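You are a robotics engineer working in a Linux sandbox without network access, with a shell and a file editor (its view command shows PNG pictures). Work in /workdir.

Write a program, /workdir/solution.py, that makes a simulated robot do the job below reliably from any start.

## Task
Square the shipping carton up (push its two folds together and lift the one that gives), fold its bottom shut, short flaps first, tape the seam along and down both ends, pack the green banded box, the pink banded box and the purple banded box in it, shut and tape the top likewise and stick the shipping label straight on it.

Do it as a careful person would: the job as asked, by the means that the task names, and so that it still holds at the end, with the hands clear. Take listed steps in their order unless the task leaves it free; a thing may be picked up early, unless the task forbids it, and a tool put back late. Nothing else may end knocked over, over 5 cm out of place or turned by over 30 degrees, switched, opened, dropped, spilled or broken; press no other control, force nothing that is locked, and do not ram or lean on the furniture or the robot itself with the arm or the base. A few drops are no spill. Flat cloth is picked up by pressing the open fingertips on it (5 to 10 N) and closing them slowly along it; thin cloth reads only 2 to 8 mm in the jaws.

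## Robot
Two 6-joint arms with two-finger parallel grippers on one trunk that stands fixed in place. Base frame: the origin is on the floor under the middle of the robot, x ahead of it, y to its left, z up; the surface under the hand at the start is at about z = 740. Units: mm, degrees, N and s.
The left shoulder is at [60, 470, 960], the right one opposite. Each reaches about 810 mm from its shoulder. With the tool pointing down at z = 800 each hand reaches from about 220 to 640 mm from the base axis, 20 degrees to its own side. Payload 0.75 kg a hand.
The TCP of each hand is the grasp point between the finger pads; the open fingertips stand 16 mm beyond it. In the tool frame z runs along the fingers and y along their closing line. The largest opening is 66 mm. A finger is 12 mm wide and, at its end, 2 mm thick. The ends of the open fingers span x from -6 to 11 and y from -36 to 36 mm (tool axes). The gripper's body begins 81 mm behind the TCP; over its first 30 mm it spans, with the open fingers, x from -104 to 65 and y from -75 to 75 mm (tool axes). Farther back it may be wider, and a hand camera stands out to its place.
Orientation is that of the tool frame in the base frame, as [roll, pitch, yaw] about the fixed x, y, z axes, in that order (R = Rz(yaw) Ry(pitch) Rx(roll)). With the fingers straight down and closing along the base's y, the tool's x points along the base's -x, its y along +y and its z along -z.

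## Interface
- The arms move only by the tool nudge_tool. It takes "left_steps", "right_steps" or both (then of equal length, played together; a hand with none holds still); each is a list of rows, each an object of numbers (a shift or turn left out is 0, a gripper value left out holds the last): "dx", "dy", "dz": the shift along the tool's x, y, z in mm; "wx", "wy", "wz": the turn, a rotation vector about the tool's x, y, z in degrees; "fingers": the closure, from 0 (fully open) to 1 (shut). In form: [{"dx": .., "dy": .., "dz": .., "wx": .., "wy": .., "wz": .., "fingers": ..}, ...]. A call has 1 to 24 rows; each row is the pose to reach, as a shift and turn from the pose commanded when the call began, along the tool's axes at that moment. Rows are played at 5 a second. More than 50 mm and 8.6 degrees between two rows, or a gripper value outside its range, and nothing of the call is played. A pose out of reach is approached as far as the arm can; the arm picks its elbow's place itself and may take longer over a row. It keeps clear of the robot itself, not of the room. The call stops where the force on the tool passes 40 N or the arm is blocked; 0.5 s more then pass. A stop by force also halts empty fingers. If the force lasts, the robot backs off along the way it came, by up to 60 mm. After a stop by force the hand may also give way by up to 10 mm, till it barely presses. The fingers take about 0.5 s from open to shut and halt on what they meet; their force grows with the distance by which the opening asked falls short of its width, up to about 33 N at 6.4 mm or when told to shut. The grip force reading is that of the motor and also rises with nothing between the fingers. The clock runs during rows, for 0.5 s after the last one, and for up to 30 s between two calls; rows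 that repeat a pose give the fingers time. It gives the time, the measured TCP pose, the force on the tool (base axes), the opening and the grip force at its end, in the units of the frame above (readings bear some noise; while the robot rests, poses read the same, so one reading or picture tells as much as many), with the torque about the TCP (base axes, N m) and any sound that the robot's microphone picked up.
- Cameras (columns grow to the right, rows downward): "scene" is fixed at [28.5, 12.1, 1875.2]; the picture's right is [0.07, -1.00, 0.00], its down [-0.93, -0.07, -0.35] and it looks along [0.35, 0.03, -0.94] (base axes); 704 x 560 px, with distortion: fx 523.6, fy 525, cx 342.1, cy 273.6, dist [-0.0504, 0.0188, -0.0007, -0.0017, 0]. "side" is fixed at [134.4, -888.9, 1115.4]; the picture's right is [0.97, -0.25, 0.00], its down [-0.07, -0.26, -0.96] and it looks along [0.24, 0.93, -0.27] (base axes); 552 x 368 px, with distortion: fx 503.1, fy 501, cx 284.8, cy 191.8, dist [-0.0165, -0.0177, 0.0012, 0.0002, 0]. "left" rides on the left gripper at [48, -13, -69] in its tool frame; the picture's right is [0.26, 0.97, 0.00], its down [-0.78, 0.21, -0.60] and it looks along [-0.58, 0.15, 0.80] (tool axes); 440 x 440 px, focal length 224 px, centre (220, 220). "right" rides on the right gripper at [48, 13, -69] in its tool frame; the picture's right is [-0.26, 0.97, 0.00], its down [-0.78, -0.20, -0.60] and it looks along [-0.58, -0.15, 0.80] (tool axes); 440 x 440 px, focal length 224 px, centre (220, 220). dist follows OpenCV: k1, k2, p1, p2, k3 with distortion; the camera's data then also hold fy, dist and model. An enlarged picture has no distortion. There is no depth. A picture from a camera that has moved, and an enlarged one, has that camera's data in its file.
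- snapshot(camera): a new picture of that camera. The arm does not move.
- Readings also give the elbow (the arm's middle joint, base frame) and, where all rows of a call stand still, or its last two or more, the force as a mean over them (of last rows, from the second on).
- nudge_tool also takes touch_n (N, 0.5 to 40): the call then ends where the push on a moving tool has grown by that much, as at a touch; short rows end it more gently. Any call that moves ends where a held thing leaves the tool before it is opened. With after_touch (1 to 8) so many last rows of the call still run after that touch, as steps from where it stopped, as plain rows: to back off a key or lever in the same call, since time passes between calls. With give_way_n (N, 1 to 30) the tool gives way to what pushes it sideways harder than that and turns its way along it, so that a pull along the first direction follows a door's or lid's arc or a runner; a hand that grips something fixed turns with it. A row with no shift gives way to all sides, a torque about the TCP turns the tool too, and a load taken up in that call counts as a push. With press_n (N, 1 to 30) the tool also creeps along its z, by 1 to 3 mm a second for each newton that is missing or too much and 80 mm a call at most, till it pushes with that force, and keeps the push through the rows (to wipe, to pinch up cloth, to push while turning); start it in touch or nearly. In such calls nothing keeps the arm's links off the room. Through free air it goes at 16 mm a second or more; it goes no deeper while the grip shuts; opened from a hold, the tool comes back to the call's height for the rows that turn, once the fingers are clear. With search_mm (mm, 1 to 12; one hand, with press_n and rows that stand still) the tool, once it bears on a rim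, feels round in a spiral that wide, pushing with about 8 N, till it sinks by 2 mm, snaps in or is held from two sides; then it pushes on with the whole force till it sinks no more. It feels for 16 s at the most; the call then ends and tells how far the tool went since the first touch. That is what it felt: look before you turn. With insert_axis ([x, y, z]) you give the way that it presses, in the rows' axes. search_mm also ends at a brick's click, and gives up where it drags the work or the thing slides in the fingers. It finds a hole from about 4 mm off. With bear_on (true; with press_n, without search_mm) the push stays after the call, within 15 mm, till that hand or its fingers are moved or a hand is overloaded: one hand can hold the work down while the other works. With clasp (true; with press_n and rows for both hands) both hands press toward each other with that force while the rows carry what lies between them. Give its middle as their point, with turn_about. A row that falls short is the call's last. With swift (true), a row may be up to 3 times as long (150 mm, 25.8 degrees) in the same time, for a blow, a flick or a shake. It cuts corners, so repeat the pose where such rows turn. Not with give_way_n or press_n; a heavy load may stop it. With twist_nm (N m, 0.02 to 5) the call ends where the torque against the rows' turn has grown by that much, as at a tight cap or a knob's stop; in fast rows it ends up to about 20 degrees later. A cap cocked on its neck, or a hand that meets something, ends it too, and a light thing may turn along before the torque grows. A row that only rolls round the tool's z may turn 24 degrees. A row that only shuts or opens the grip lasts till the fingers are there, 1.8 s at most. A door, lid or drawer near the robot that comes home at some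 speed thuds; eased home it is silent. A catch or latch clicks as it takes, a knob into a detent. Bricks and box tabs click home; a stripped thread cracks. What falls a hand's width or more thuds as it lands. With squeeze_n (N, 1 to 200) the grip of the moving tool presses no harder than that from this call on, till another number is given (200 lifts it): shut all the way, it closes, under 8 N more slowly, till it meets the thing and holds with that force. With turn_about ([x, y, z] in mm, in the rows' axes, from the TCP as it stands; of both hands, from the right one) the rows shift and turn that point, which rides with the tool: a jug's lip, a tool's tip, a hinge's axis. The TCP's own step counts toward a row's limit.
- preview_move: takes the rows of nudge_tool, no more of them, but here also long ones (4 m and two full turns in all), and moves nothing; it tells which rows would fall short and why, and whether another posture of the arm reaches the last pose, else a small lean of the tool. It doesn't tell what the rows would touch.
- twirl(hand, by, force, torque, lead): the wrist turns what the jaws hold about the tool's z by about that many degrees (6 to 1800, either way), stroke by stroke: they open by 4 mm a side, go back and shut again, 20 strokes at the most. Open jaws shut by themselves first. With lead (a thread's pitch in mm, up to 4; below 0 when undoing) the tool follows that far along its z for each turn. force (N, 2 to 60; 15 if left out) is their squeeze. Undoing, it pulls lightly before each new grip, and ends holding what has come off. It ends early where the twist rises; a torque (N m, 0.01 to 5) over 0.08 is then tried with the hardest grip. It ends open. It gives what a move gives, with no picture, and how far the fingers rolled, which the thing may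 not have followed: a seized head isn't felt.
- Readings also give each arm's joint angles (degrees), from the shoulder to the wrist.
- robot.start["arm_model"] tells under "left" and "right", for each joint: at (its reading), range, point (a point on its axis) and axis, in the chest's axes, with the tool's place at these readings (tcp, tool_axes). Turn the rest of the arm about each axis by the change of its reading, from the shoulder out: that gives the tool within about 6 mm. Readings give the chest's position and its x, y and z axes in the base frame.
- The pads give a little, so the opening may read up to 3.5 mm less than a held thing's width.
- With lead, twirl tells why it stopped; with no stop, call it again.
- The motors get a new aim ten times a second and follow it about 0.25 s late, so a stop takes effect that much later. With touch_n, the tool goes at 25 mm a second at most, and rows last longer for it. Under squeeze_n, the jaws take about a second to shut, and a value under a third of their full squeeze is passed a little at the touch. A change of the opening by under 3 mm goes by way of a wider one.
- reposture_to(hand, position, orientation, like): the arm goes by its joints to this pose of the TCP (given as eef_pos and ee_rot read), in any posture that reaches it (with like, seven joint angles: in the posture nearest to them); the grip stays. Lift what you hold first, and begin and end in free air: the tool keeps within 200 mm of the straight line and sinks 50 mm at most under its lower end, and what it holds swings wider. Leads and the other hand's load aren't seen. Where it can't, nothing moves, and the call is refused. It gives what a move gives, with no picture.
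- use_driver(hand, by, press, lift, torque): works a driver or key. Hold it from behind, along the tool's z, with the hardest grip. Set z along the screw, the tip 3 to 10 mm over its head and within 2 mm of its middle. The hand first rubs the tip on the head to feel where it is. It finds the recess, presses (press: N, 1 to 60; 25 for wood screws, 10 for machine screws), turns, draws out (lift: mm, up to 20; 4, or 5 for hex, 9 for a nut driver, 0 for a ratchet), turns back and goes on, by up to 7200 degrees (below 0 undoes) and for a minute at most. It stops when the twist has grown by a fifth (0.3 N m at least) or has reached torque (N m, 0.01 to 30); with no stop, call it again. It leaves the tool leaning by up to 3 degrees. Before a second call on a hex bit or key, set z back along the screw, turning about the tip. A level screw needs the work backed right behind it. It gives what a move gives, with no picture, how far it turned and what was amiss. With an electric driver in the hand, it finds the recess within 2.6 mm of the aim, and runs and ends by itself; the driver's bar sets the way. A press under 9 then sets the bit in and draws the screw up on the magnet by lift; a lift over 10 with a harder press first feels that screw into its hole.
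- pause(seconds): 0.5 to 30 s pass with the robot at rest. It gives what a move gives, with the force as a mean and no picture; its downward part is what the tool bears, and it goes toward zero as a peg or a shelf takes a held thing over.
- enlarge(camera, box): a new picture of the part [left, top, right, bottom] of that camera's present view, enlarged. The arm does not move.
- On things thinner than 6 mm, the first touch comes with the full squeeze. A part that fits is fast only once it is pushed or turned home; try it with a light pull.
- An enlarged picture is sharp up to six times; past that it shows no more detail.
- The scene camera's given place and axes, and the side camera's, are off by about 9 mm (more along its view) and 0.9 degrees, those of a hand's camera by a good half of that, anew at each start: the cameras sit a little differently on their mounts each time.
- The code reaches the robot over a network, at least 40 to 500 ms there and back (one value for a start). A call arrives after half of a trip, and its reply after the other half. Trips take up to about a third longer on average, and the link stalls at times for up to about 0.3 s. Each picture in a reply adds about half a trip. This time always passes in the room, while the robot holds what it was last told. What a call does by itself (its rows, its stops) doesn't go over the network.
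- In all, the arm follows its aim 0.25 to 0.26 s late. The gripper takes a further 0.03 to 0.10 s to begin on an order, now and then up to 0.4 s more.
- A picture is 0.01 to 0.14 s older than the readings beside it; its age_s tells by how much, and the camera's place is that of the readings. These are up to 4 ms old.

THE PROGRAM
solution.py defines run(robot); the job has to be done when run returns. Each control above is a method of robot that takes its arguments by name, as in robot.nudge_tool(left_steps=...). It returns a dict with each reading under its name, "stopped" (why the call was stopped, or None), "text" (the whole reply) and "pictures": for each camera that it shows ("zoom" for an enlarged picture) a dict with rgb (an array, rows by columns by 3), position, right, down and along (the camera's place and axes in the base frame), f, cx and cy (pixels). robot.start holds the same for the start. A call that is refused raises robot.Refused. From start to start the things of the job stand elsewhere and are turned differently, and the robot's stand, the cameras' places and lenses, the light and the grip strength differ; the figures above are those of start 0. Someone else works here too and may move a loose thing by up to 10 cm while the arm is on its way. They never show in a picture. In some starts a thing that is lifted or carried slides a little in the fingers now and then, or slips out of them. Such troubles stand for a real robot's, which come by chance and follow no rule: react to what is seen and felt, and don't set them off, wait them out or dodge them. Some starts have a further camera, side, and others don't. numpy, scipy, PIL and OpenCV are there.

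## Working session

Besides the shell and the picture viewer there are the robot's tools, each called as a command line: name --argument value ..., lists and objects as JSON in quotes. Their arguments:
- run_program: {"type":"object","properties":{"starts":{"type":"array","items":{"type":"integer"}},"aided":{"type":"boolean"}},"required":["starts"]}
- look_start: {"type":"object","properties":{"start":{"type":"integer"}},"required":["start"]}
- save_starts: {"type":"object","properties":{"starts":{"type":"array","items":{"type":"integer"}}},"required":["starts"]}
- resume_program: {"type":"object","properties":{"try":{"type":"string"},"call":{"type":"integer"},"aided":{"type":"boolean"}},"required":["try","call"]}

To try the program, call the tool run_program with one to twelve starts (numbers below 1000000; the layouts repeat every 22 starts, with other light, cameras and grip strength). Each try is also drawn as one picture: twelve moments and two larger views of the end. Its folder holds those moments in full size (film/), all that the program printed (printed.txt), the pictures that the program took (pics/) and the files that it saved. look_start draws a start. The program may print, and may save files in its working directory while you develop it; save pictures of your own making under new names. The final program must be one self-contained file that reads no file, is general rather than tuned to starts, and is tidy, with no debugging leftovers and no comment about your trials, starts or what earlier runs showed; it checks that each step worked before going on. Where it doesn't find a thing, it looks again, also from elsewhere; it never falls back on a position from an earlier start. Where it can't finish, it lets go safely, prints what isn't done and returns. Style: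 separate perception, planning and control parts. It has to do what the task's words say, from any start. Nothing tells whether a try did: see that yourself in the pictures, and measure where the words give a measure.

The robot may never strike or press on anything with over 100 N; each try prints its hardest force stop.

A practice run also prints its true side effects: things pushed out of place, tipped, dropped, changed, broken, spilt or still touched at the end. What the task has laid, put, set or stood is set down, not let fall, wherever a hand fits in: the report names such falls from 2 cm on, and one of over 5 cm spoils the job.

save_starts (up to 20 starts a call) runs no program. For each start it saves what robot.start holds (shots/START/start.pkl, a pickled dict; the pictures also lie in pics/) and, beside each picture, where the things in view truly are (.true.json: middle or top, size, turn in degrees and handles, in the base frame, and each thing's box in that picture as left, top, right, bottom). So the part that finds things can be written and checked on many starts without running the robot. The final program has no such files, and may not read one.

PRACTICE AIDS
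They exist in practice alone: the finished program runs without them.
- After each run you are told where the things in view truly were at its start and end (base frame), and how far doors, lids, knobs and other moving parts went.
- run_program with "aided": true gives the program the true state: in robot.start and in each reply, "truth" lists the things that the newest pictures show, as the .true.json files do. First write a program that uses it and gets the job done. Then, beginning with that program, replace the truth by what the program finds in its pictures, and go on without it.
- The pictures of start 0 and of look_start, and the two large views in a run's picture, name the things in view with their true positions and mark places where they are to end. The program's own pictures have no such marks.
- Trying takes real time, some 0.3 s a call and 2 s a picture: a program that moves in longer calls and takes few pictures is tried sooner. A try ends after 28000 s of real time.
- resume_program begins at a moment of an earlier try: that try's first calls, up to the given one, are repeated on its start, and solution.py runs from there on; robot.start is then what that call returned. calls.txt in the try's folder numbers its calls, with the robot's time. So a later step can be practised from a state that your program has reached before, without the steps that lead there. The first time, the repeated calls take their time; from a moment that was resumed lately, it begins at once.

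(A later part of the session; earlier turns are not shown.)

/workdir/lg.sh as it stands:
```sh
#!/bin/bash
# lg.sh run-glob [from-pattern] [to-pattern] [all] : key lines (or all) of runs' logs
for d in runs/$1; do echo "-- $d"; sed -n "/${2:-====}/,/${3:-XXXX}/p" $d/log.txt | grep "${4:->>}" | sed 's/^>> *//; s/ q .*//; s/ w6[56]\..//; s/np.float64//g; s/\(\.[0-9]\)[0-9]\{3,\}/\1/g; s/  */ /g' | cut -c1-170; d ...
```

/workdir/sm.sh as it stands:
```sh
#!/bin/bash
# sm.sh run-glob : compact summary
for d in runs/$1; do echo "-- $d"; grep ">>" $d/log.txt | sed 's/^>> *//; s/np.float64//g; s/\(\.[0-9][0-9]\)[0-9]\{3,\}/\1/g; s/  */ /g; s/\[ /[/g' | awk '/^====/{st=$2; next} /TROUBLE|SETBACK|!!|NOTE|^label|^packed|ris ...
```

run_program --starts '[47,50,52,53,55,56,57,58]' --aided true

```text
start 47: the program ran to its end; ended at 1192 s after 525 calls; force stops 1, the hardest at 40 N; side effects: none; picture: runs/067_start47/film.png
truly, at the start (base frame, mm): shipping carton middle [418.0, 101.0, 742.0], turned -97.0 degrees; green banded box middle [569.0, 420.0, 800.0], turned 103.0 degrees; shipping carton inside top [360.0, 108.0, 826.0], turned -97.0 degrees; pink banded box middle [472.0, 394.0, 800.0], turned 105.0 degrees; purple banded box middle [376.0, 368.0, 800.0], turned 107.0 degrees; shipping label middle [397.0, -402.0, 821.0], turned -97.0 degrees; shipping carton back wall middle [398.0, -63.0, 751.0], turned to 178.0 degrees (shut 90.0, open 0.0); shipping carton back bottom flap middle [292.0, -49.0, 751.0], turned to 0.0 degrees (shut 90.0, open 0.0); shipping carton right wall middle [393.0, -100.0, 745.0], turned to 2.0 degrees (shut 90.0, open 0.0); shipping carton right bottom flap middle [291.0, -87.0, 745.0], turned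 to -0.0 degrees (shut 90.0, open 0.0); shipping carton back top flap middle [503.0, -76.0, 751.0], turned to 0.0 degrees (shut 90.0, open 0.0); shipping carton front bottom flap middle [313.0, 114.0, 742.0], turned to 0.0 degrees (shut 90.0, open 0.0); red tape gun middle [413.0, -260.0, 775.0], turned -2.0 degrees; goods board middle [472.0, 394.0, 743.0], turned 105.0 degrees; shipping carton left wall middle [423.0, 138.0, 749.0], turned to 2.0 degrees (shut 90.0, open 0.0); shipping carton left bottom flap middle [321.0, 151.0, 749.0], turned to 0.0 degrees (shut 90.0, open 0.0)
truly, at the end (base frame, mm): shipping carton middle [393.0, 40.0, 806.0], turned -34.0 degrees; green banded box middle [417.0, -76.0, 801.0], turned -123.0 degrees; shipping carton inside top [346.0, -30.0, 748.0], turned -34.0 degrees; pink banded box middle [280.0, 15.0, 801.0], turned -123.0 degrees; purple banded box middle [349.0, -33.0, 797.0], turned -123.0 degrees; shipping label middle [321.0, -64.0, 873.0], turned 57.0 degrees; shipping carton back top flap middle [328.0, -69.0, 871.0], turned to 90.1 degrees (shut 90.0, open 0.0); label feeder middle [424.0, -405.0, 783.0], turned -97.0 degrees; red tape gun middle [414.0, -260.0, 775.0], turned -3.0 degrees; shipping carton right top flap middle [414.0, -78.0, 867.0], turned to 89.8 degrees (shut 90.0, open 0.0); shipping carton back wall middle [304.0, -104.0, 806.0], turned to 92.3 degrees (shut 90.0, open 0.0); tape gun board middle [421.0, -334.0, 743.0], turned -97.0 degrees; shipping carton left top flap middle [283.0, 13.0, 867.0], turned to 89.8 degrees (shut 90.0, open 0.0); goods board middle [472.0, 394.0, 743.0], turned 105.0 degrees; shipping carton front top flap middle [369.0, 5.0, 871.0], turned to 90.1 degrees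 (shut 90.0, open 0.0); shipping carton right wall middle [450.0, -100.0, 806.0], turned to 87.7 degrees (shut 90.0, open 0.0)
truly, parts that move: shipping carton back wall turns from 90 (shut) to 0 (open) degrees: 178 at the start, 45 to 178 on the way, 92.3 at the end; shipping carton back bottom flap turns from 90 (shut) to 0 (open) degrees: 0 at the start, 0 to 90.4 on the way, 90 at the end; shipping carton right wall turns from 90 (shut) to 0 (open) degrees: 2 at the start, 2 to 135 on the way, 87.7 at the end; shipping carton right bottom flap turns from 90 (shut) to 0 (open) degrees: -0 at the start, -0.9 to 152.6 on the way, 89.7 at the end; shipping carton back top flap turns from 90 (shut) to 0 (open) degrees: 0 at the start, -1.1 to 90.3 on the way, 90.1 at the end; shipping carton front bottom flap turns from 90 (shut) to 0 (open) degrees: 0 at the start, 0 to 90.4 on the way, 90 at the end; shipping carton left wall turns from 90 (shut) to 0 (open) degrees: 2 at the start, 2 to 135 on the way, 87.7 at the end; shipping carton left bottom flap turns from 90 (shut) to 0 (open) degrees: 0 at the start, -0.1 to 150.4 on the way, 89.7 at the end

start 50: the program ran to its end; ended at 1168 s after 559 calls; force stops 1, the hardest at 40 N; side effects: none; picture: runs/067_start50/film.png
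truly, at the start (base frame, mm): green banded box middle [362.0, 407.0, 800.0], turned -56.0 degrees; shipping carton inside top [411.0, 131.0, 826.0], turned -87.0 degrees; pink banded box middle [443.0, 465.0, 800.0], turned -54.0 degrees; purple banded box middle [524.0, 523.0, 800.0], turned -52.0 degrees; shipping label middle [448.0, -399.0, 821.0], turned -90.0 degrees; shipping carton back bottom flap middle [372.0, -36.0, 751.0], turned to 0.0 degrees (shut 90.0, open 0.0); shipping carton right bottom flap middle [377.0, -73.0, 745.0], turned to -0.0 degrees (shut 90.0, open 0.0); shipping carton front bottom flap middle [363.0, 129.0, 742.0], turned to 0.0 degrees (shut 90.0, open 0.0); shipping carton left bottom flap middle [365.0, 167.0, 749.0], turned to 0.0 degrees (shut 90.0, open 0.0); shipping carton back wall middle [478.0, -30.0, 751.0], turned to 178.0 degrees (shut 90.0, open 0.0); shipping carton right wall middle [480.0, -68.0, 745.0], turned to 2.0 degrees (shut 90.0, open 0.0); shipping carton left wall middle [467.0, 172.0, 749.0], turned to 2.0 degrees (shut 90.0, open 0.0); shipping carton back top flap middle [584.0, -25.0, 751.0], turned to 0.0 degrees (shut 90.0, open 0.0); red tape gun middle [445.0, -257.0, 775.0], turned 5.0 degrees; goods board middle [443.0, 465.0, 743.0], turned -54.0 degrees; shipping carton front top flap middle [576.0, 140.0, 742.0], turned to 0.0 degrees (shut 90.0, open 0.0)
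truly, at the end (base frame, mm): shipping carton middle [393.0, 44.0, 806.0], turned -32.0 degrees; green banded box middle [421.0, -64.0, 801.0], turned 60.0 degrees; shipping carton inside top [349.0, -28.0, 748.0], turned -32.0 degrees; pink banded box middle [277.0, 17.0, 801.0], turned 58.0 degrees; purple banded box middle [346.0, -26.0, 797.0], turned 59.0 degrees; shipping label middle [321.0, -63.0, 873.0], turned 58.0 degrees; shipping carton back top flap middle [325.0, -63.0, 871.0], turned to 89.9 degrees (shut 90.0, open 0.0); shipping carton right top flap middle [416.0, -69.0, 867.0], turned to 89.8 degrees (shut 90.0, open 0.0); red tape gun middle [430.0, -253.0, 775.0], turned 8.0 degrees; label feeder middle [474.0, -399.0, 783.0], turned -90.0 degrees; shipping carton back wall middle [302.0, -98.0, 806.0], turned to 89.4 degrees (shut 90.0, open 0.0); tape gun board middle [462.0, -329.0, 743.0], turned -90.0 degrees; shipping carton left top flap middle [280.0, 15.0, 867.0], turned to 89.8 degrees (shut 90.0, open 0.0); shipping carton front top flap middle [371.0, 8.0, 871.0], turned to 90.1 degrees (shut 90.0, open 0.0); goods board middle [443.0, 465.0, 743.0], turned -54.0 degrees; shipping carton right wall middle [451.0, -92.0, 806.0], turned to 90.6 degrees (shut 90.0, open 0.0)
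truly, parts that move: shipping carton back bottom flap turns from 90 (shut) to 0 (open) degrees: 0 at the start, -1.2 to 90.4 on the way, 90 at the end; shipping carton right bottom flap turns from 90 (shut) to 0 (open) degrees: -0 at the start, -0 to 151.8 on the way, 89.7 at the end; shipping carton front bottom flap turns from 90 (shut) to 0 (open) degrees: 0 at the start, -1.4 to 90.4 on the way, 90 at the end; shipping carton left bottom flap turns from 90 (shut) to 0 (open) degrees: 0 at the start, 0 to 147.9 on the way, 89.7 at the end; shipping carton back wall turns from 90 (shut) to 0 (open) degrees: 178 at the start, 45 to 178 on the way, 89.4 at the end; shipping carton right wall turns from 90 (shut) to 0 (open) degrees: 2 at the start, 2 to 135 on the way, 90.6 at the end; shipping carton left wall turns from 90 (shut) to 0 (open) degrees: 2 at the start, 2 to 135 on the way, 90.6 at the end; shipping carton back top flap turns from 90 (shut) to 0 (open) degrees: 0 at the start, -1.5 to 90.3 on the way, 89.9 at the end

start 52: the program ran to its end; ended at 1098 s after 529 calls; force stops 1, the hardest at 40 N; side effects: none; picture: runs/067_start52/film.png
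truly, at the start (base frame, mm): shipping carton middle [378.0, 106.0, 742.0], turned -77.0 degrees; green banded box middle [373.0, 530.0, 800.0], turned 168.0 degrees; shipping carton inside top [321.0, 93.0, 826.0], turned -77.0 degrees; pink banded box middle [356.0, 431.0, 800.0], turned 170.0 degrees; purple banded box middle [339.0, 333.0, 800.0], turned 172.0 degrees; shipping label middle [399.0, -409.0, 821.0], turned -91.0 degrees; shipping carton back bottom flap middle [311.0, -78.0, 751.0], turned to -0.0 degrees (shut 90.0, open 0.0); shipping carton front bottom flap middle [274.0, 82.0, 742.0], turned to 0.0 degrees (shut 90.0, open 0.0); shipping carton left bottom flap middle [269.0, 120.0, 749.0], turned to 0.0 degrees (shut 90.0, open 0.0); shipping carton right bottom flap middle [323.0, -114.0, 745.0], turned to 0.4 degrees (shut 90.0, open 0.0); shipping carton back wall middle [415.0, -54.0, 751.0], turned to 178.0 degrees (shut 90.0, open 0.0); shipping carton left wall middle [369.0, 143.0, 749.0], turned to 2.0 degrees (shut 90.0, open 0.0); shipping carton right wall middle [423.0, -91.0, 745.0], turned to 2.0 degrees (shut 90.0, open 0.0); shipping carton back top flap middle [519.0, -30.0, 751.0], turned to 0.0 degrees (shut 90.0, open 0.0); shipping carton front top flap middle [481.0, 130.0, 742.0], turned to 0.0 degrees (shut 90.0, open 0.0); shipping carton left top flap middle [469.0, 166.0, 749.0], turned to 0.0 degrees (shut 90.0, open 0.0)
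truly, at the end (base frame, mm): shipping carton middle [397.0, 32.0, 806.0], turned -32.0 degrees; green banded box middle [423.0, -77.0, 801.0], turned -122.0 degrees; shipping carton inside top [352.0, -39.0, 748.0], turned -32.0 degrees; pink banded box middle [279.0, 8.0, 801.0], turned -123.0 degrees; purple banded box middle [347.0, -41.0, 797.0], turned -122.0 degrees; shipping label middle [328.0, -70.0, 873.0], turned 58.0 degrees; label feeder middle [426.0, -409.0, 783.0], turned -91.0 degrees; shipping carton back top flap middle [327.0, -74.0, 871.0], turned to 90.0 degrees (shut 90.0, open 0.0); red tape gun middle [411.0, -267.0, 775.0], turned 2.0 degrees; shipping carton right top flap middle [419.0, -81.0, 867.0], turned to 89.8 degrees (shut 90.0, open 0.0); shipping carton back wall middle [305.0, -109.0, 806.0], turned to 89.5 degrees (shut 90.0, open 0.0); tape gun board middle [417.0, -339.0, 743.0], turned -91.0 degrees; goods board middle [356.0, 431.0, 743.0], turned 170.0 degrees; shipping carton left top flap middle [283.0, 4.0, 867.0], turned to 89.8 degrees (shut 90.0, open 0.0); shipping carton right wall middle [454.0, -104.0, 806.0], turned to 90.5 degrees (shut 90.0, open 0.0); shipping carton front top flap middle [374.0, -3.0, 871.0], turned to 90.1 degrees (shut 90.0, open 0.0)
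truly, parts that move: shipping carton back bottom flap turns from 90 (shut) to 0 (open) degrees: -0 at the start, -0.6 to 90.4 on the way, 90 at the end; shipping carton front bottom flap turns from 90 (shut) to 0 (open) degrees: 0 at the start, 0 to 90.4 on the way, 90 at the end; shipping carton left bottom flap turns from 90 (shut) to 0 (open) degrees: 0 at the start, 0 to 147.8 on the way, 89.7 at the end; shipping carton right bottom flap turns from 90 (shut) to 0 (open) degrees: 0.4 at the start, 0.4 to 151.3 on the way, 89.7 at the end; shipping carton back wall turns from 90 (shut) to 0 (open) degrees: 178 at the start, 45 to 178 on the way, 89.5 at the end; shipping carton left wall turns from 90 (shut) to 0 (open) degrees: 2 at the start, 2 to 135 on the way, 90.5 at the end; shipping carton right wall turns from 90 (shut) to 0 (open) degrees: 2 at the start, 2 to 135 on the way, 90.5 at the end; shipping carton back top flap turns from 90 (shut) to 0 (open) degrees: 0 at the start, -1.5 to 90.3 on the way, 90 at the end

start 53: the program ran to its end; ended at 1077 s after 489 calls; force stops 1, the hardest at 40 N; side effects: none; picture: runs/067_start53/film.png
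truly, at the start (base frame, mm): shipping carton middle [378.0, 113.0, 742.0], turned -90.0 degrees; green banded box middle [452.0, 533.0, 800.0], turned 173.0 degrees; shipping carton inside top [319.0, 113.0, 826.0], turned -90.0 degrees; pink banded box middle [443.0, 434.0, 800.0], turned 175.0 degrees; purple banded box middle [434.0, 334.0, 800.0], turned 177.0 degrees; shipping label middle [413.0, -417.0, 821.0], turned -90.0 degrees; shipping carton back wall middle [378.0, -52.0, 751.0], turned to 178.0 degrees (shut 90.0, open 0.0); shipping carton back bottom flap middle [271.0, -52.0, 751.0], turned to 0.0 degrees (shut 90.0, open 0.0); shipping carton right wall middle [378.0, -90.0, 745.0], turned to 2.0 degrees (shut 90.0, open 0.0); shipping carton right bottom flap middle [275.0, -90.0, 745.0], turned to -0.0 degrees (shut 90.0, open 0.0); shipping carton back top flap middle [485.0, -52.0, 751.0], turned to 0.0 degrees (shut 90.0, open 0.0); shipping carton front bottom flap middle [271.0, 113.0, 742.0], turned to 0.0 degrees (shut 90.0, open 0.0); shipping carton left wall middle [378.0, 150.0, 749.0], turned to 2.0 degrees (shut 90.0, open 0.0); shipping carton left bottom flap middle [275.0, 151.0, 749.0], turned to 0.0 degrees (shut 90.0, open 0.0); shipping carton front top flap middle [485.0, 113.0, 742.0], turned to 0.0 degrees (shut 90.0, open 0.0); shipping carton left top flap middle [481.0, 150.0, 749.0], turned to 0.0 degrees (shut 90.0, open 0.0)
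truly, at the end (base frame, mm): shipping carton middle [395.0, 45.0, 806.0], turned -31.0 degrees; green banded box middle [421.0, -63.0, 801.0], turned -120.0 degrees; shipping carton inside top [351.0, -27.0, 748.0], turned -31.0 degrees; pink banded box middle [276.0, 20.0, 801.0], turned -123.0 degrees; purple banded box middle [346.0, -25.0, 797.0], turned -120.0 degrees; shipping label middle [327.0, -62.0, 873.0], turned 59.0 degrees; shipping carton back top flap middle [327.0, -62.0, 871.0], turned to 89.9 degrees (shut 90.0, open 0.0); red tape gun middle [411.0, -267.0, 775.0], turned 6.0 degrees; label feeder middle [439.0, -417.0, 783.0], turned -90.0 degrees; shipping carton right top flap middle [419.0, -68.0, 867.0], turned to 89.8 degrees (shut 90.0, open 0.0); shipping carton back wall middle [305.0, -98.0, 806.0], turned to 89.2 degrees (shut 90.0, open 0.0); tape gun board middle [428.0, -347.0, 743.0], turned -90.0 degrees; shipping carton left top flap middle [282.0, 14.0, 867.0], turned to 89.8 degrees (shut 90.0, open 0.0); goods board middle [443.0, 434.0, 743.0], turned 175.0 degrees; shipping carton front top flap middle [373.0, 9.0, 871.0], turned to 90.1 degrees (shut 90.0, open 0.0); shipping carton right wall middle [454.0, -90.0, 806.0], turned to 90.8 degrees (shut 90.0, open 0.0)
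truly, parts that move: shipping carton back wall turns from 90 (shut) to 0 (open) degrees: 178 at the start, 45 to 178 on the way, 89.2 at the end; shipping carton back bottom flap turns from 90 (shut) to 0 (open) degrees: 0 at the start, 0 to 90.5 on the way, 90 at the end; shipping carton right wall turns from 90 (shut) to 0 (open) degrees: 2 at the start, 2 to 135 on the way, 90.8 at the end; shipping carton right bottom flap turns from 90 (shut) to 0 (open) degrees: -0 at the start, -0 to 151.4 on the way, 89.7 at the end; shipping carton back top flap turns from 90 (shut) to 0 (open) degrees: 0 at the start, -1.5 to 90.3 on the way, 89.9 at the end; shipping carton front bottom flap turns from 90 (shut) to 0 (open) degrees: 0 at the start, 0 to 90.4 on the way, 90 at the end; shipping carton left wall turns from 90 (shut) to 0 (open) degrees: 2 at the start, 2 to 135 on the way, 90.8 at the end; shipping carton left bottom flap turns from 90 (shut) to 0 (open) degrees: 0 at the start, 0 to 154.4 on the way, 89.7 at the end

start 55: the program ran to its end; ended at 1148 s after 493 calls; force stops 0; side effects: none; picture: runs/067_start55/film.png
truly, at the start (base frame, mm): shipping carton middle [438.0, 74.0, 742.0], turned -87.0 degrees; green banded box middle [592.0, 386.0, 800.0], turned 57.0 degrees; shipping carton inside top [379.0, 71.0, 826.0], turned -87.0 degrees; pink banded box middle [506.0, 438.0, 800.0], turned 59.0 degrees; purple banded box middle [420.0, 489.0, 800.0], turned 61.0 degrees; shipping label middle [413.0, -422.0, 821.0], turned -88.0 degrees; shipping carton back bottom flap middle [340.0, -97.0, 752.0], turned to 0.0 degrees (shut 90.0, open 0.0); shipping carton front bottom flap middle [331.0, 68.0, 742.0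], turned to 0.0 degrees (shut 90.0, open 0.0); shipping carton left bottom flap middle [333.0, 106.0, 749.0], turned to 0.0 degrees (shut 90.0, open 0.0); goods board middle [506.0, 438.0, 743.0], turned 59.0 degrees; shipping carton right bottom flap middle [346.0, -134.0, 745.0], turned to 0.0 degrees (shut 90.0, open 0.0); shipping carton back wall middle [447.0, -91.0, 752.0], turned to 178.0 degrees (shut 90.0, open 0.0); shipping carton left wall middle [435.0, 111.0, 749.0], turned to 2.0 degrees (shut 90.0, open 0.0); red tape gun middle [407.0, -280.0, 775.0], turned 7.0 degrees; shipping carton back top flap middle [553.0, -85.0, 752.0], turned to 0.0 degrees (shut 90.0, open 0.0); shipping carton front top flap middle [544.0, 80.0, 742.0], turned to 0.0 degrees (shut 90.0, open 0.0)
truly, at the end (base frame, mm): shipping carton middle [408.0, 45.0, 806.0], turned -35.0 degrees; green banded box middle [429.0, -65.0, 801.0], turned 57.0 degrees; shipping carton inside top [359.0, -24.0, 748.0], turned -35.0 degrees; pink banded box middle [291.0, 29.0, 801.0], turned 57.0 degrees; purple banded box middle [355.0, -26.0, 797.0], turned 55.0 degrees; shipping label middle [338.0, -57.0, 873.0], turned 55.0 degrees; shipping carton back top flap middle [340.0, -62.0, 871.0], turned to 89.8 degrees (shut 90.0, open 0.0); red tape gun middle [412.0, -269.0, 775.0], turned 7.0 degrees; label feeder middle [439.0, -421.0, 783.0], turned -88.0 degrees; shipping carton right top flap middle [426.0, -73.0, 867.0], turned to 89.8 degrees (shut 90.0, open 0.0); shipping carton back wall middle [316.0, -96.0, 806.0], turned to 92.3 degrees (shut 90.0, open 0.0); tape gun board middle [426.0, -352.0, 743.0], turned -88.0 degrees; shipping carton left top flap middle [298.0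, 22.0, 867.0], turned to 89.8 degrees (shut 90.0, open 0.0); shipping carton front top flap middle [384.0, 11.0, 871.0], turned to 90.1 degrees (shut 90.0, open 0.0); shipping carton right wall middle [461.0, -96.0, 806.0], turned to 87.7 degrees (shut 90.0, open 0.0); shipping carton left wall middle [262.0, 45.0, 806.0], turned to 87.7 degrees (shut 90.0, open 0.0)
truly, parts that move: shipping carton back bottom flap turns from 90 (shut) to 0 (open) degrees: 0 at the start, 0 to 90.4 on the way, 90 at the end; shipping carton front bottom flap turns from 90 (shut) to 0 (open) degrees: 0 at the start, 0 to 90.4 on the way, 90 at the end; shipping carton left bottom flap turns from 90 (shut) to 0 (open) degrees: 0 at the start, 0 to 151.5 on the way, 89.7 at the end; shipping carton right bottom flap turns from 90 (shut) to 0 (open) degrees: 0 at the start, 0 to 150.4 on the way, 89.7 at the end; shipping carton back wall turns from 90 (shut) to 0 (open) degrees: 178 at the start, 45 to 178 on the way, 92.3 at the end; shipping carton left wall turns from 90 (shut) to 0 (open) degrees: 2 at the start, 2 to 135 on the way, 87.7 at the end; shipping carton back top flap turns from 90 (shut) to 0 (open) degrees: 0 at the start, -2.9 to 90.3 on the way, 89.8 at the end; shipping carton front top flap turns from 90 (shut) to 0 (open) degrees: 0 at the start, 0 to 90.3 on the way, 90.1 at the end

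start 56: the program ran to its end; ended at 901 s after 440 calls; force stops 3, the hardest at 40 N; side effects: order green was dropped, not set down; green banded box was let fall 27 cm into its place; picture: runs/067_start56/film.png
truly, at the start (base frame, mm): shipping carton middle [444.0, 110.0, 742.0], turned -97.0 degrees; green banded box middle [433.0, 533.0, 800.0], turned -153.0 degrees; shipping carton inside top [386.0, 117.0, 826.0], turned -97.0 degrees; pink banded box middle [481.0, 445.0, 800.0], turned -151.0 degrees; purple banded box middle [530.0, 358.0, 800.0], turned -149.0 degrees; shipping label middle [417.0, -422.0, 821.0], turned -91.0 degrees; shipping carton back bottom flap middle [319.0, -41.0, 751.0], turned to 0.0 degrees (shut 90.0, open 0.0); shipping carton back wall middle [425.0, -53.0, 751.0], turned to 178.0 degrees (shut 90.0, open 0.0); shipping carton right bottom flap middle [318.0, -79.0, 745.0], turned to -0.0 degrees (shut 90.0, open 0.0); shipping carton right wall middle [420.0, -91.0, 745.0], turned to 2.0 degrees (shut 90.0, open 0.0); shipping carton front bottom flap middle [338.0, 123.0, 742.0], turned to 0.0 degrees (shut 90.0, open 0.0); shipping carton back top flap middle [531.0, -66.0, 751.0], turned to 0.0 degrees (shut 90.0, open 0.0); shipping carton left bottom flap middle [346.0, 160.0, 749.0], turned to 0.0 degrees (shut 90.0, open 0.0); shipping carton left wall middle [448.0, 148.0, 749.0], turned to 2.0 degrees (shut 90.0, open 0.0); red tape gun middle [418.0, -280.0, 775.0], turned 4.0 degrees; goods board middle [481.0, 445.0, 743.0], turned -151.0 degrees
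truly, at the end (base frame, mm): shipping carton middle [440.0, 91.0, 806.0], turned -92.0 degrees; green banded box middle [242.0, 402.0, 794.0], turned 129.0 degrees; shipping carton inside top [356.0, 94.0, 748.0], turned -92.0 degrees; pink banded box middle [360.0, 178.0, 801.0], turned 179.0 degrees; purple banded box middle [351.0, 6.0, 801.0], turned 178.0 degrees; shipping label middle [417.0, -422.0, 821.0], turned -91.0 degrees; shipping carton left top flap middle [361.0, 213.0, 909.0], turned to 0.1 degrees (shut 90.0, open 0.0); shipping carton back top flap middle [255.0, 92.0, 910.0], turned to -22.9 degrees (shut 90.0, open 0.0); shipping carton left wall middle [361.0, 213.0, 806.0], turned to 87.7 degrees (shut 90.0, open 0.0); shipping carton front top flap middle [447.0, 90.0, 912.0], turned to -10.6 degrees (shut 90.0, open 0.0); shipping carton right top flap middle [350.0, -31.0, 909.0], turned to -0.0 degrees (shut 90.0, open 0.0); red tape gun middle [421.0, -275.0, 775.0], turned 4.0 degrees; label feeder middle [443.0, -422.0, 783.0], turned -91.0 degrees; shipping carton back wall middle [271.0, 91.0, 806.0], turned to 92.3 degrees (shut 90.0, open 0.0); tape gun board middle [433.0, -352.0, 743.0], turned -91.0 degrees; shipping carton left bottom flap middle [360.0, 171.0, 745.0], turned to 89.7 degrees (shut 90.0, open 0.0)
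truly, parts that move: shipping carton back bottom flap turns from 90 (shut) to 0 (open) degrees: 0 at the start, -1.5 to 90.5 on the way, 90 at the end; shipping carton back wall turns from 90 (shut) to 0 (open) degrees: 178 at the start, 45 to 178 on the way, 92.3 at the end; shipping carton right bottom flap turns from 90 (shut) to 0 (open) degrees: -0 at the start, -0 to 154.3 on the way, 89.7 at the end; shipping carton right wall turns from 90 (shut) to 0 (open) degrees: 2 at the start, 2 to 135 on the way, 87.7 at the end; shipping carton front bottom flap turns from 90 (shut) to 0 (open) degrees: 0 at the start, -1.5 to 90.4 on the way, 90 at the end; shipping carton back top flap turns from 90 (shut) to 0 (open) degrees: 0 at the start, -46.7 to 3.6 on the way, -22.9 at the end; shipping carton left bottom flap turns from 90 (shut) to 0 (open) degrees: 0 at the start, 0 to 151 on the way, 89.7 at the end; shipping carton left wall turns from 90 (shut) to 0 (open) degrees: 2 at the start, 2 to 135 on the way, 87.7 at the end
While letting go: the left arm cannot reach [ 400.   40. 1080.]
While letting go: the robot stopped in row 6 (left hand): the arm was blocked; the commanded pose is now the measured one
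While letting go: the robot stopped in row 7 (left hand): the arm was blocked (forearm on something outside); the commanded pose is now the measured one
TROUBLE in purple the robot stopped in row 4 (left hand): the arm was blocked (forearm on something outside); the commanded pose is now the measured one

start 57: the program ran to its end; ended at 1235 s after 506 calls; force stops 1, the hardest at 40 N; side effects: none; picture: runs/067_start57/film.png
truly, at the start (base frame, mm): green banded box middle [519.0, 539.0, 800.0], turned 147.0 degrees; shipping carton inside top [373.0, 110.0, 826.0], turned -100.0 degrees; pink banded box middle [468.0, 452.0, 800.0], turned 149.0 degrees; purple banded box middle [417.0, 366.0, 800.0], turned 151.0 degrees; shipping label middle [390.0, -401.0, 821.0], turned -96.0 degrees; shipping carton back bottom flap middle [296.0, -44.0, 752.0], turned to 0.0 degrees (shut 90.0, open 0.0); shipping carton front bottom flap middle [326.0, 118.0, 742.0], turned to 0.0 degrees (shut 90.0, open 0.0); shipping carton right bottom flap middle [294.0, -82.0, 745.0], turned to -0.0 degrees (shut 90.0, open 0.0); shipping carton left bottom flap middle [336.0, 155.0, 749.0], turned to 0.0 degrees (shut 90.0, open 0.0); shipping carton back wall middle [401.0, -63.0, 752.0], turned to 178.0 degrees (shut 90.0, open 0.0); shipping carton right wall middle [395.0, -100.0, 745.0], turned to 2.0 degrees (shut 90.0, open 0.0); shipping carton left wall middle [437.0, 137.0, 749.0], turned to 2.0 degrees (shut 90.0, open 0.0); shipping carton back top flap middle [506.0, -82.0, 752.0], turned to 0.0 degrees (shut 90.0, open 0.0); shipping carton front top flap middle [535.0, 81.0, 742.0], turned to 0.0 degrees (shut 90.0, open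 0.0); shipping carton left top flap middle [538.0, 118.0, 749.0], turned to 0.0 degrees (shut 90.0, open 0.0); red tape gun middle [403.0, -260.0, 775.0], turned -1.0 degrees
truly, at the end (base frame, mm): shipping carton middle [396.0, 45.0, 806.0], turned -31.0 degrees; green banded box middle [426.0, -67.0, 801.0], turned -120.0 degrees; shipping carton inside top [353.0, -28.0, 748.0], turned -31.0 degrees; pink banded box middle [280.0, 13.0, 801.0], turned -121.0 degrees; purple banded box middle [349.0, -26.0, 797.0], turned -120.0 degrees; shipping label middle [329.0, -62.0, 873.0], turned 59.0 degrees; label feeder middle [419.0, -404.0, 783.0], turned -96.0 degrees; red tape gun middle [388.0, -264.0, 775.0], turned 1.0 degrees; shipping carton back top flap middle [329.0, -63.0, 871.0], turned to 90.1 degrees (shut 90.0, open 0.0); shipping carton right top flap middle [421.0, -67.0, 867.0], turned to 89.8 degrees (shut 90.0, open 0.0); shipping carton back wall middle [308.0, -99.0, 806.0], turned to 89.0 degrees (shut 90.0, open 0.0); tape gun board middle [414.0, -333.0, 743.0], turned -96.0 degrees; shipping carton left top flap middle [283.0, 13.0, 867.0], turned to 89.8 degrees (shut 90.0, open 0.0); shipping carton front top flap middle [375.0, 9.0, 871.0], turned to 90.1 degrees (shut 90.0, open 0.0); shipping carton right wall middle [457.0, -89.0, 806.0], turned to 91.0 degrees (shut 90.0, open 0.0); goods board middle [468.0, 452.0, 743.0], turned 149.0 degrees
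truly, parts that move: shipping carton back bottom flap turns from 90 (shut) to 0 (open) degrees: 0 at the start, -1.5 to 90.4 on the way, 90 at the end; shipping carton front bottom flap turns from 90 (shut) to 0 (open) degrees: 0 at the start, -1.5 to 90.4 on the way, 90 at the end; shipping carton right bottom flap turns from 90 (shut) to 0 (open) degrees: -0 at the start, -0 to 145.8 on the way, 89.7 at the end; shipping carton left bottom flap turns from 90 (shut) to 0 (open) degrees: 0 at the start, 0 to 152.8 on the way, 89.7 at the end; shipping carton back wall turns from 90 (shut) to 0 (open) degrees: 178 at the start, 45 to 178 on the way, 89 at the end; shipping carton right wall turns from 90 (shut) to 0 (open) degrees: 2 at the start, 2 to 135 on the way, 91 at the end; shipping carton left wall turns from 90 (shut) to 0 (open) degrees: 2 at the start, 2 to 135 on the way, 91 at the end; shipping carton back top flap turns from 90 (shut) to 0 (open) degrees: 0 at the start, -1.5 to 90.3 on the way, 90.1 at the end

start 58: the program ran to its end; ended at 1041 s after 478 calls; force stops 0; side effects: none; picture: runs/067_start58/film.png
truly, at the start (base frame, mm): green banded box middle [517.0, 449.0, 800.0], turned 81.0 degrees; shipping carton inside top [319.0, 113.0, 826.0], turned -90.0 degrees; pink banded box middle [418.0, 461.0, 800.0], turned 83.0 degrees; purple banded box middle [319.0, 473.0, 800.0], turned 85.0 degrees; shipping label middle [413.0, -417.0, 821.0], turned -90.0 degrees; shipping carton back bottom flap middle [271.0, -52.0, 751.0], turned to 0.0 degrees (shut 90.0, open 0.0); shipping carton front bottom flap middle [271.0, 113.0, 742.0], turned to 0.0 degrees (shut 90.0, open 0.0); shipping carton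 left bottom flap middle [275.0, 151.0, 749.0], turned to 0.0 degrees (shut 90.0, open 0.0); shipping carton back wall middle [378.0, -52.0, 751.0], turned to 178.0 degrees (shut 90.0, open 0.0); shipping carton right bottom flap middle [275.0, -90.0, 745.0], turned to -0.0 degrees (shut 90.0, open 0.0); shipping carton left wall middle [378.0, 151.0, 749.0], turned to 2.0 degrees (shut 90.0, open 0.0); shipping carton right wall middle [378.0, -90.0, 745.0], turned to 2.0 degrees (shut 90.0, open 0.0); shipping carton back top flap middle [485.0, -52.0, 751.0], turned to 0.0 degrees (shut 90.0, open 0.0); shipping carton front top flap middle [485.0, 113.0, 742.0], turned to 0.0 degrees (shut 90.0, open 0.0); shipping carton left top flap middle [481.0, 151.0, 749.0], turned to 0.0 degrees (shut 90.0, open 0.0); goods board middle [418.0, 461.0, 743.0], turned 83.0 degrees
truly, at the end (base frame, mm): shipping carton middle [393.0, 42.0, 806.0], turned -30.0 degrees; green banded box middle [420.0, -65.0, 801.0], turned 61.0 degrees; shipping carton inside top [351.0, -30.0, 748.0], turned -30.0 degrees; pink banded box middle [277.0, 14.0, 801.0], turned 59.0 degrees; purple banded box middle [347.0, -30.0, 797.0], turned 59.0 degrees; shipping label middle [325.0, -61.0, 873.0], turned 60.0 degrees; shipping carton back top flap middle [324.0, -64.0, 871.0], turned to 89.9 degrees (shut 90.0, open 0.0); label feeder middle [439.0, -417.0, 783.0], turned -90.0 degrees; red tape gun middle [413.0, -264.0, 775.0], turned 5.0 degrees; shipping carton right top flap middle [418.0, -68.0, 867.0], turned to 89.8 degrees (shut 90.0, open 0.0); shipping carton back wall middle [303.0, -100.0, 806.0], turned to 87.9 degrees (shut 90.0, open 0.0); tape gun board middle [428.0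, -347.0, 743.0], turned -90.0 degrees; shipping carton left top flap middle [278.0, 10.0, 867.0], turned to 89.8 degrees (shut 90.0, open 0.0); goods board middle [418.0, 461.0, 743.0], turned 83.0 degrees; shipping carton front top flap middle [372.0, 6.0, 871.0], turned to 90.1 degrees (shut 90.0, open 0.0); shipping carton right wall middle [453.0, -91.0, 806.0], turned to 92.1 degrees (shut 90.0, open 0.0)
truly, parts that move: shipping carton back bottom flap turns from 90 (shut) to 0 (open) degrees: 0 at the start, 0 to 90.3 on the way, 90 at the end; shipping carton front bottom flap turns from 90 (shut) to 0 (open) degrees: 0 at the start, 0 to 90.3 on the way, 90 at the end; shipping carton left bottom flap turns from 90 (shut) to 0 (open) degrees: 0 at the start, 0 to 150.3 on the way, 89.7 at the end; shipping carton back wall turns from 90 (shut) to 0 (open) degrees: 178 at the start, 45 to 178 on the way, 87.9 at the end; shipping carton right bottom flap turns from 90 (shut) to 0 (open) degrees: -0 at the start, -0 to 150 on the way, 89.7 at the end; shipping carton left wall turns from 90 (shut) to 0 (open) degrees: 2 at the start, 2 to 135 on the way, 92.1 at the end; shipping carton right wall turns from 90 (shut) to 0 (open) degrees: 2 at the start, 2 to 135 on the way, 92.1 at the end; shipping carton back top flap turns from 90 (shut) to 0 (open) degrees: 0 at the start, -1.5 to 90.3 on the way, 89.9 at the end
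```

```bash
cd /workdir && ./sm.sh '067*' 'rise\|packed\|label held'; ./lg.sh '067_start56' '==== green' | head -80
```

```text
-- runs/067_start47
seal: !! #163 ['stopped in row 3 (right hand): the force on the tool passed its limit at 40 N (the readings are from
top: SETBACK it slipped out of the fingers
label: label [3.6 -0.1 0. ] 1.07 1.00 1.00
-- runs/067_start50
seal: !! #202 ['stopped in row 7 (right hand): the force on the tool passed its limit at 40 N (the readings are from
purple: SETBACK the carton has moved
purple: SETBACK the carton has moved
label: label [4.5 1.9 0. ] 0.37 1.00 1.00
-- runs/067_start52
square: !! #69 ['stopped in row 4 (right hand): the force on the tool passed its limit at 40 N (the readings are from 
purple: SETBACK it slipped out of the fingers
top: SETBACK it slipped out of the fingers
label: label [2.7 -2.8 0. ] 0.45 1.00 1.00
-- runs/067_start53
seal: !! #186 ['stopped in row 7 (right hand): the force on the tool passed its limit at 40 N (the readings are from
label: label [4. 0.4 0. ] 0.31 1.00 1.00
-- runs/067_start55
label: label [0.1 -2.3 0. ] 0.25 1.00 1.00
-- runs/067_start56
green: !! #268 ['stopped in row 7 (left hand): the force on the tool passed its limit at 40 N (the readings are from 
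green: !! #269 ['stopped in row 4 (left hand): the force on the tool passed its limit at 40 N (the readings are from 
green: SETBACK the robot stopped in row 4 (left hand): the force on the tool passed its limit at 40 N (the readings a
green: SETBACK the box catches on the carton
purple: !! #404 ['the left forearm leant on something, up to 37 N', 'stopped in row 15 (left hand): the arm was blocke
purple: !! #405 ['the left forearm leant on something, up to 43 N', 'hardest press of base, trunk or arm so far: 42 N'
purple: SETBACK the robot stopped in row 4 (left hand): the arm was blocked (forearm on something outside); the comman
purple: !! #406 ['the left forearm leant on something, up to 21 N', 'hardest press of base, trunk or arm so far: 42 N'
purple: !! #407 ['the left forearm leant on something, up to 36 N', 'hardest press of base, trunk or arm so far: 42 N'
purple: !! #408 ['the left wrist leant on something, up to 10 N', 'hardest press of base, trunk or arm so far: 42 N']
purple: !! #410 ['hardest press of base, trunk or arm so far: 42 N']
purple: !! #412 ['hardest press of base, trunk or arm so far: 42 N']
purple: !! #413 ['hardest press of base, trunk or arm so far: 42 N']
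purple: !! #415 ['hardest press of base, trunk or arm so far: 42 N']
purple: !! #416 ['hardest press of base, trunk or arm so far: 42 N']
purple: !! #418 ['hardest press of base, trunk or arm so far: 42 N']
purple: !! #420 ['the left forearm leant on something, up to 31 N', 'hardest press of base, trunk or arm so far: 42 N'
purple: !! #421 ['the left forearm leant on something, up to 42 N', 'hardest press of base, trunk or arm so far: 42 N'
purple: SETBACK the robot stopped in row 4 (left hand): the arm was blocked (forearm on something outside); the comman
purple: !! #422 ['the left forearm leant on something, up to 22 N', 'hardest press of base, trunk or arm so far: 42 N'
purple: !! #423 ['the left forearm leant on something, up to 20 N', 'hardest press of base, trunk or arm so far: 42 N'
purple: !! #424 ['hardest press of base, trunk or arm so far: 42 N']
purple: !! #426 ['hardest press of base, trunk or arm so far: 42 N']
purple: !! #428 ['hardest press of base, trunk or arm so far: 42 N']
purple: !! #429 ['hardest press of base, trunk or arm so far: 42 N']
purple: !! #431 ['hardest press of base, trunk or arm so far: 42 N']
purple: !! #432 ['hardest press of base, trunk or arm so far: 42 N']
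purple: !! #434 ['hardest press of base, trunk or arm so far: 42 N']
purple: !! #436 ['the left forearm leant on something, up to 17 N', 'hardest press of base, trunk or arm so far: 42 N'
purple: !! #437 ['the left forearm leant on something, up to 41 N', 'hardest press of base, trunk or arm so far: 42 N'
purple: SETBACK the robot stopped in row 4 (left hand): the arm was blocked (forearm on something outside); the comman
purple: !! #438 ['the left forearm leant on something, up to 21 N', 'hardest press of base, trunk or arm so far: 42 N'
purple: !! #439 ['the left forearm leant on something, up to 39 N', 'hardest press of base, trunk or arm so far: 42 N'
purple: !! #440 ['hardest press of base, trunk or arm so far: 42 N']
purple: TROUBLE the robot stopped in row 4 (left hand): the arm was blocked (forearm on something outside); the comman
-- runs/067_start57
seal: !! #196 ['stopped in row 8 (right hand): the force on the tool passed its limit at 40 N (the readings are from
label: label [1.7 0.6 0. ] 0.03 1.00 1.00
-- runs/067_start58
label: label [3.3 -2.1 0. ] 0.62 1.00 1.00
-- runs/067_start56
==== green #231 t551
#232 true [363.5 12.5 806.2] az 88.8 up [ 0 0 100] th 88 
seen [370. 12.2 88.7 87.5] 1.00 1.00
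#234 true [363.5 12.6 806.3] az 88.8 up [ 0 0 100] th 88 leB=90 riB=91
seen [370. 12.2 88.8 87.5] 1.00 0.97
#245 true [353.4 95.4 806.3] az 88.2 up [ 0 0 100] th 88 leB=90
seen [359.5 95.4 88.4 87.7] 1.00 0.97
homed [436.1 534.4 27.8] [457.1 544. 27.5] 0.88 0.77
homed [457.1 544. 27.5] [475. 553.1 28.1] 0.87 0.73
homed [475. 553.1 28.1] [474.7 553.5 27.4] 0.74 0.72
box width 56.3 32.9
#256 true [353.6 95. 806.1] az 88.3 up [ 0 0 100] th 88 
seen [359.5 95.3 88.4 87.7] 1.00 0.98
#258 true [353.4 95.2 806.2] az 88.2 up [ 0 0 100] th 88 riB=90
seen [359.6 95.3 88.5 88.1] 0.42 0.97
held [0.2 0.2 1.3 1.1 0.2] 0.44 0.44
held [ 0.1 0.1 1.1 1. -0. ] 0.44 0.44
down 135 [ 1.6 0.6 -0.8]
held [ 0.6 -0.3 1.1 1.6 -0.1] 0.44 0.56
down 85 [-2.1 -1.3 1.6]
held [-0.7 0. 3.5 -7.2 -0.1] 0.43 0.52
!! #268 ['stopped in row 7 (left hand): the force on the tool passed its limit at 40 N (the readings are from after the stop); the commanded pose is now the measured one'
!! #269 ['stopped in row 4 (left hand): the force on the tool passed its limit at 40 N (the readings are from after the stop); the commanded pose is now the measured one'
SETBACK the robot stopped in row 4 (left hand): the force on the tool passed its limit at 40 N (the readings are from after the stop); the commanded pose is now the measu
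held [ 0.6 -0. 2.3 -4.2 -0. ] 0.42 0.51
#280 true [359.6 100.7 806.2] az 95.0 up [ 0 0 100] th 88 leB=90 baT=-23
seen [365.7 101. 95.2 87.8] 1.00 0.85
homed [474.7 553.5 27.4] [470.6 554. 26.3] 0.73 0.69
box width 55.9 32.7
#291 true [359.5 100.5 806.2] az 95.0 up [ 0 0 100] th 88 
seen [365.7 101.1 95.2 87.7] 1.00 0.85
#293 true [359.6 100.5 806.3] az 95.0 up [ 0 0 100] th 88 riB=90 baT=-23
seen [365.6 101.2 95.2 87.9] 0.44 0.97
held [-0.2 -0.1 1.9 1.5 -0.2] 0.45 0.50
held [-0.1 0. 1.7 1.7 -0.2] 0.45 0.59
down 135 [ 3.2 1.7 -2.4]
held [0. 0. 1.2 1.7 0.1] 0.44 0.67
down 85 [ 6.1 -0.2 3.8]
held [-0.2 0. 5. 5.3 -0. ] 0.48 0.51
down 12 [16. -6.7 39. ]
SETBACK the box catches on the carton
#308 true [322.3 95.6 806.2] az 84.6 up [ 0 0 100] th 88 leB=90 baT=-23 frT=-11
seen [341.2 94.1 84.9 87. ] 1.00 0.48
#309 true [322.3 95.6 806.2] az 84.6 up [ 0 0 100] th 88 leB=90 baT=-23 frT=-11
seen [317.2 95.6 86. 88.8] 1.00 0.51
seen [333. 29.9 122.2 87. ] 0.45 0.14
seen [324.8 96.5 86.2 89.1] 0.48 0.73
#313 true [322.5 95.5 806.2] az 84.6 up [ 0 0 100] th 88 frB=90 leB=90 riB=90 baT=-23 frT=-11
seen [318. 94.5 85.1 87.1] 1.00 0.55
#323 true [355.2 92.1 806.2] az 87.6 up [ 0 0 100] th 88 leB=90 baT=-23 frT=-11
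seen [360.9 92. 87.1 87.1] 1.00 0.61
homed [470.6 554. 26.3] [488.1 552.3 30.6] 0.73 0.42
#328 true [355.2 92. 806.2] az 87.6 up [ 0 0 100] th 88 baB=90 leB=90 riB=90 baT=-23 frT=-11
unlike green 0.23
spot green [535.3 359.7 31.6] 1.00 0.91
homed [535.3 359.7 31.6] [534.8 358.7 31.2] 0.81 0.88
box width 54.3 33.0
#340 true [355.3 92. 806.1] az 87.6 up [ 0 0 100] th 88 frB=90 leB=90 frT=-11
seen [360.9 92. 87.1 87.1] 1.00 0.61
#342 true [355.2 92. 806.3] az 87.6 up [ 0 0 100] th 88 baB=90 riB=90 baT=-23 frT=-11
seen [374.3 91.9 87.7 87.9] 0.40 0.73
held [-1.2 0.2 1. -0.5 0.1] 0.43 1.00
held [-0.1 0.1 0.2 -0.1 -0.1] 0.43 0.95
down 135 [ 0.5 -1.9 -2.7]
held [-0.1 -0.1 0.1 0.1 0.1] 0.43 0.93
down 85 [ 1.6 -2.1 -2. ]
held [-0.4 -0.3 0.5 0.5 0. ] 0.43 1.00
down 12 [ 3.6 -3.2 6.3]
held [-0.2 -0.2 0.2 0.1 0. ] 0.43 1.00
#360 true [355.3 90.9 806.2] az 87.4 up [ 0 0 100] th 88 leB=90 baT=-23 frT=-11
seen [361.1 90.9 87. 87.2] 1.00 0.58
#361 true [355.3 90.9 806.2] az 87.4 up [ 0 0 100] th 88 leB=90 baT=-23 frT=-11
packed [ -85.7 0.3 -806.2] 1.00 1.00
==== pink #361 t757
#362 true [355.3 90.9 806.2] az 87.4 up [ 0 0 100] th 88 leB=90 baT=-23 frT=-11
seen [361.1 90.9 87.1 87.2] 1.00 0.59
homed [485.7 447. 29.6] [487.3 446.6 29.6] 0.81 0.90
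box width 54.2 33.2
#373 true [355.3 91. 806.1] az 87.4 up [ 0 0 100] th 88 leB=90 frT=-11
```

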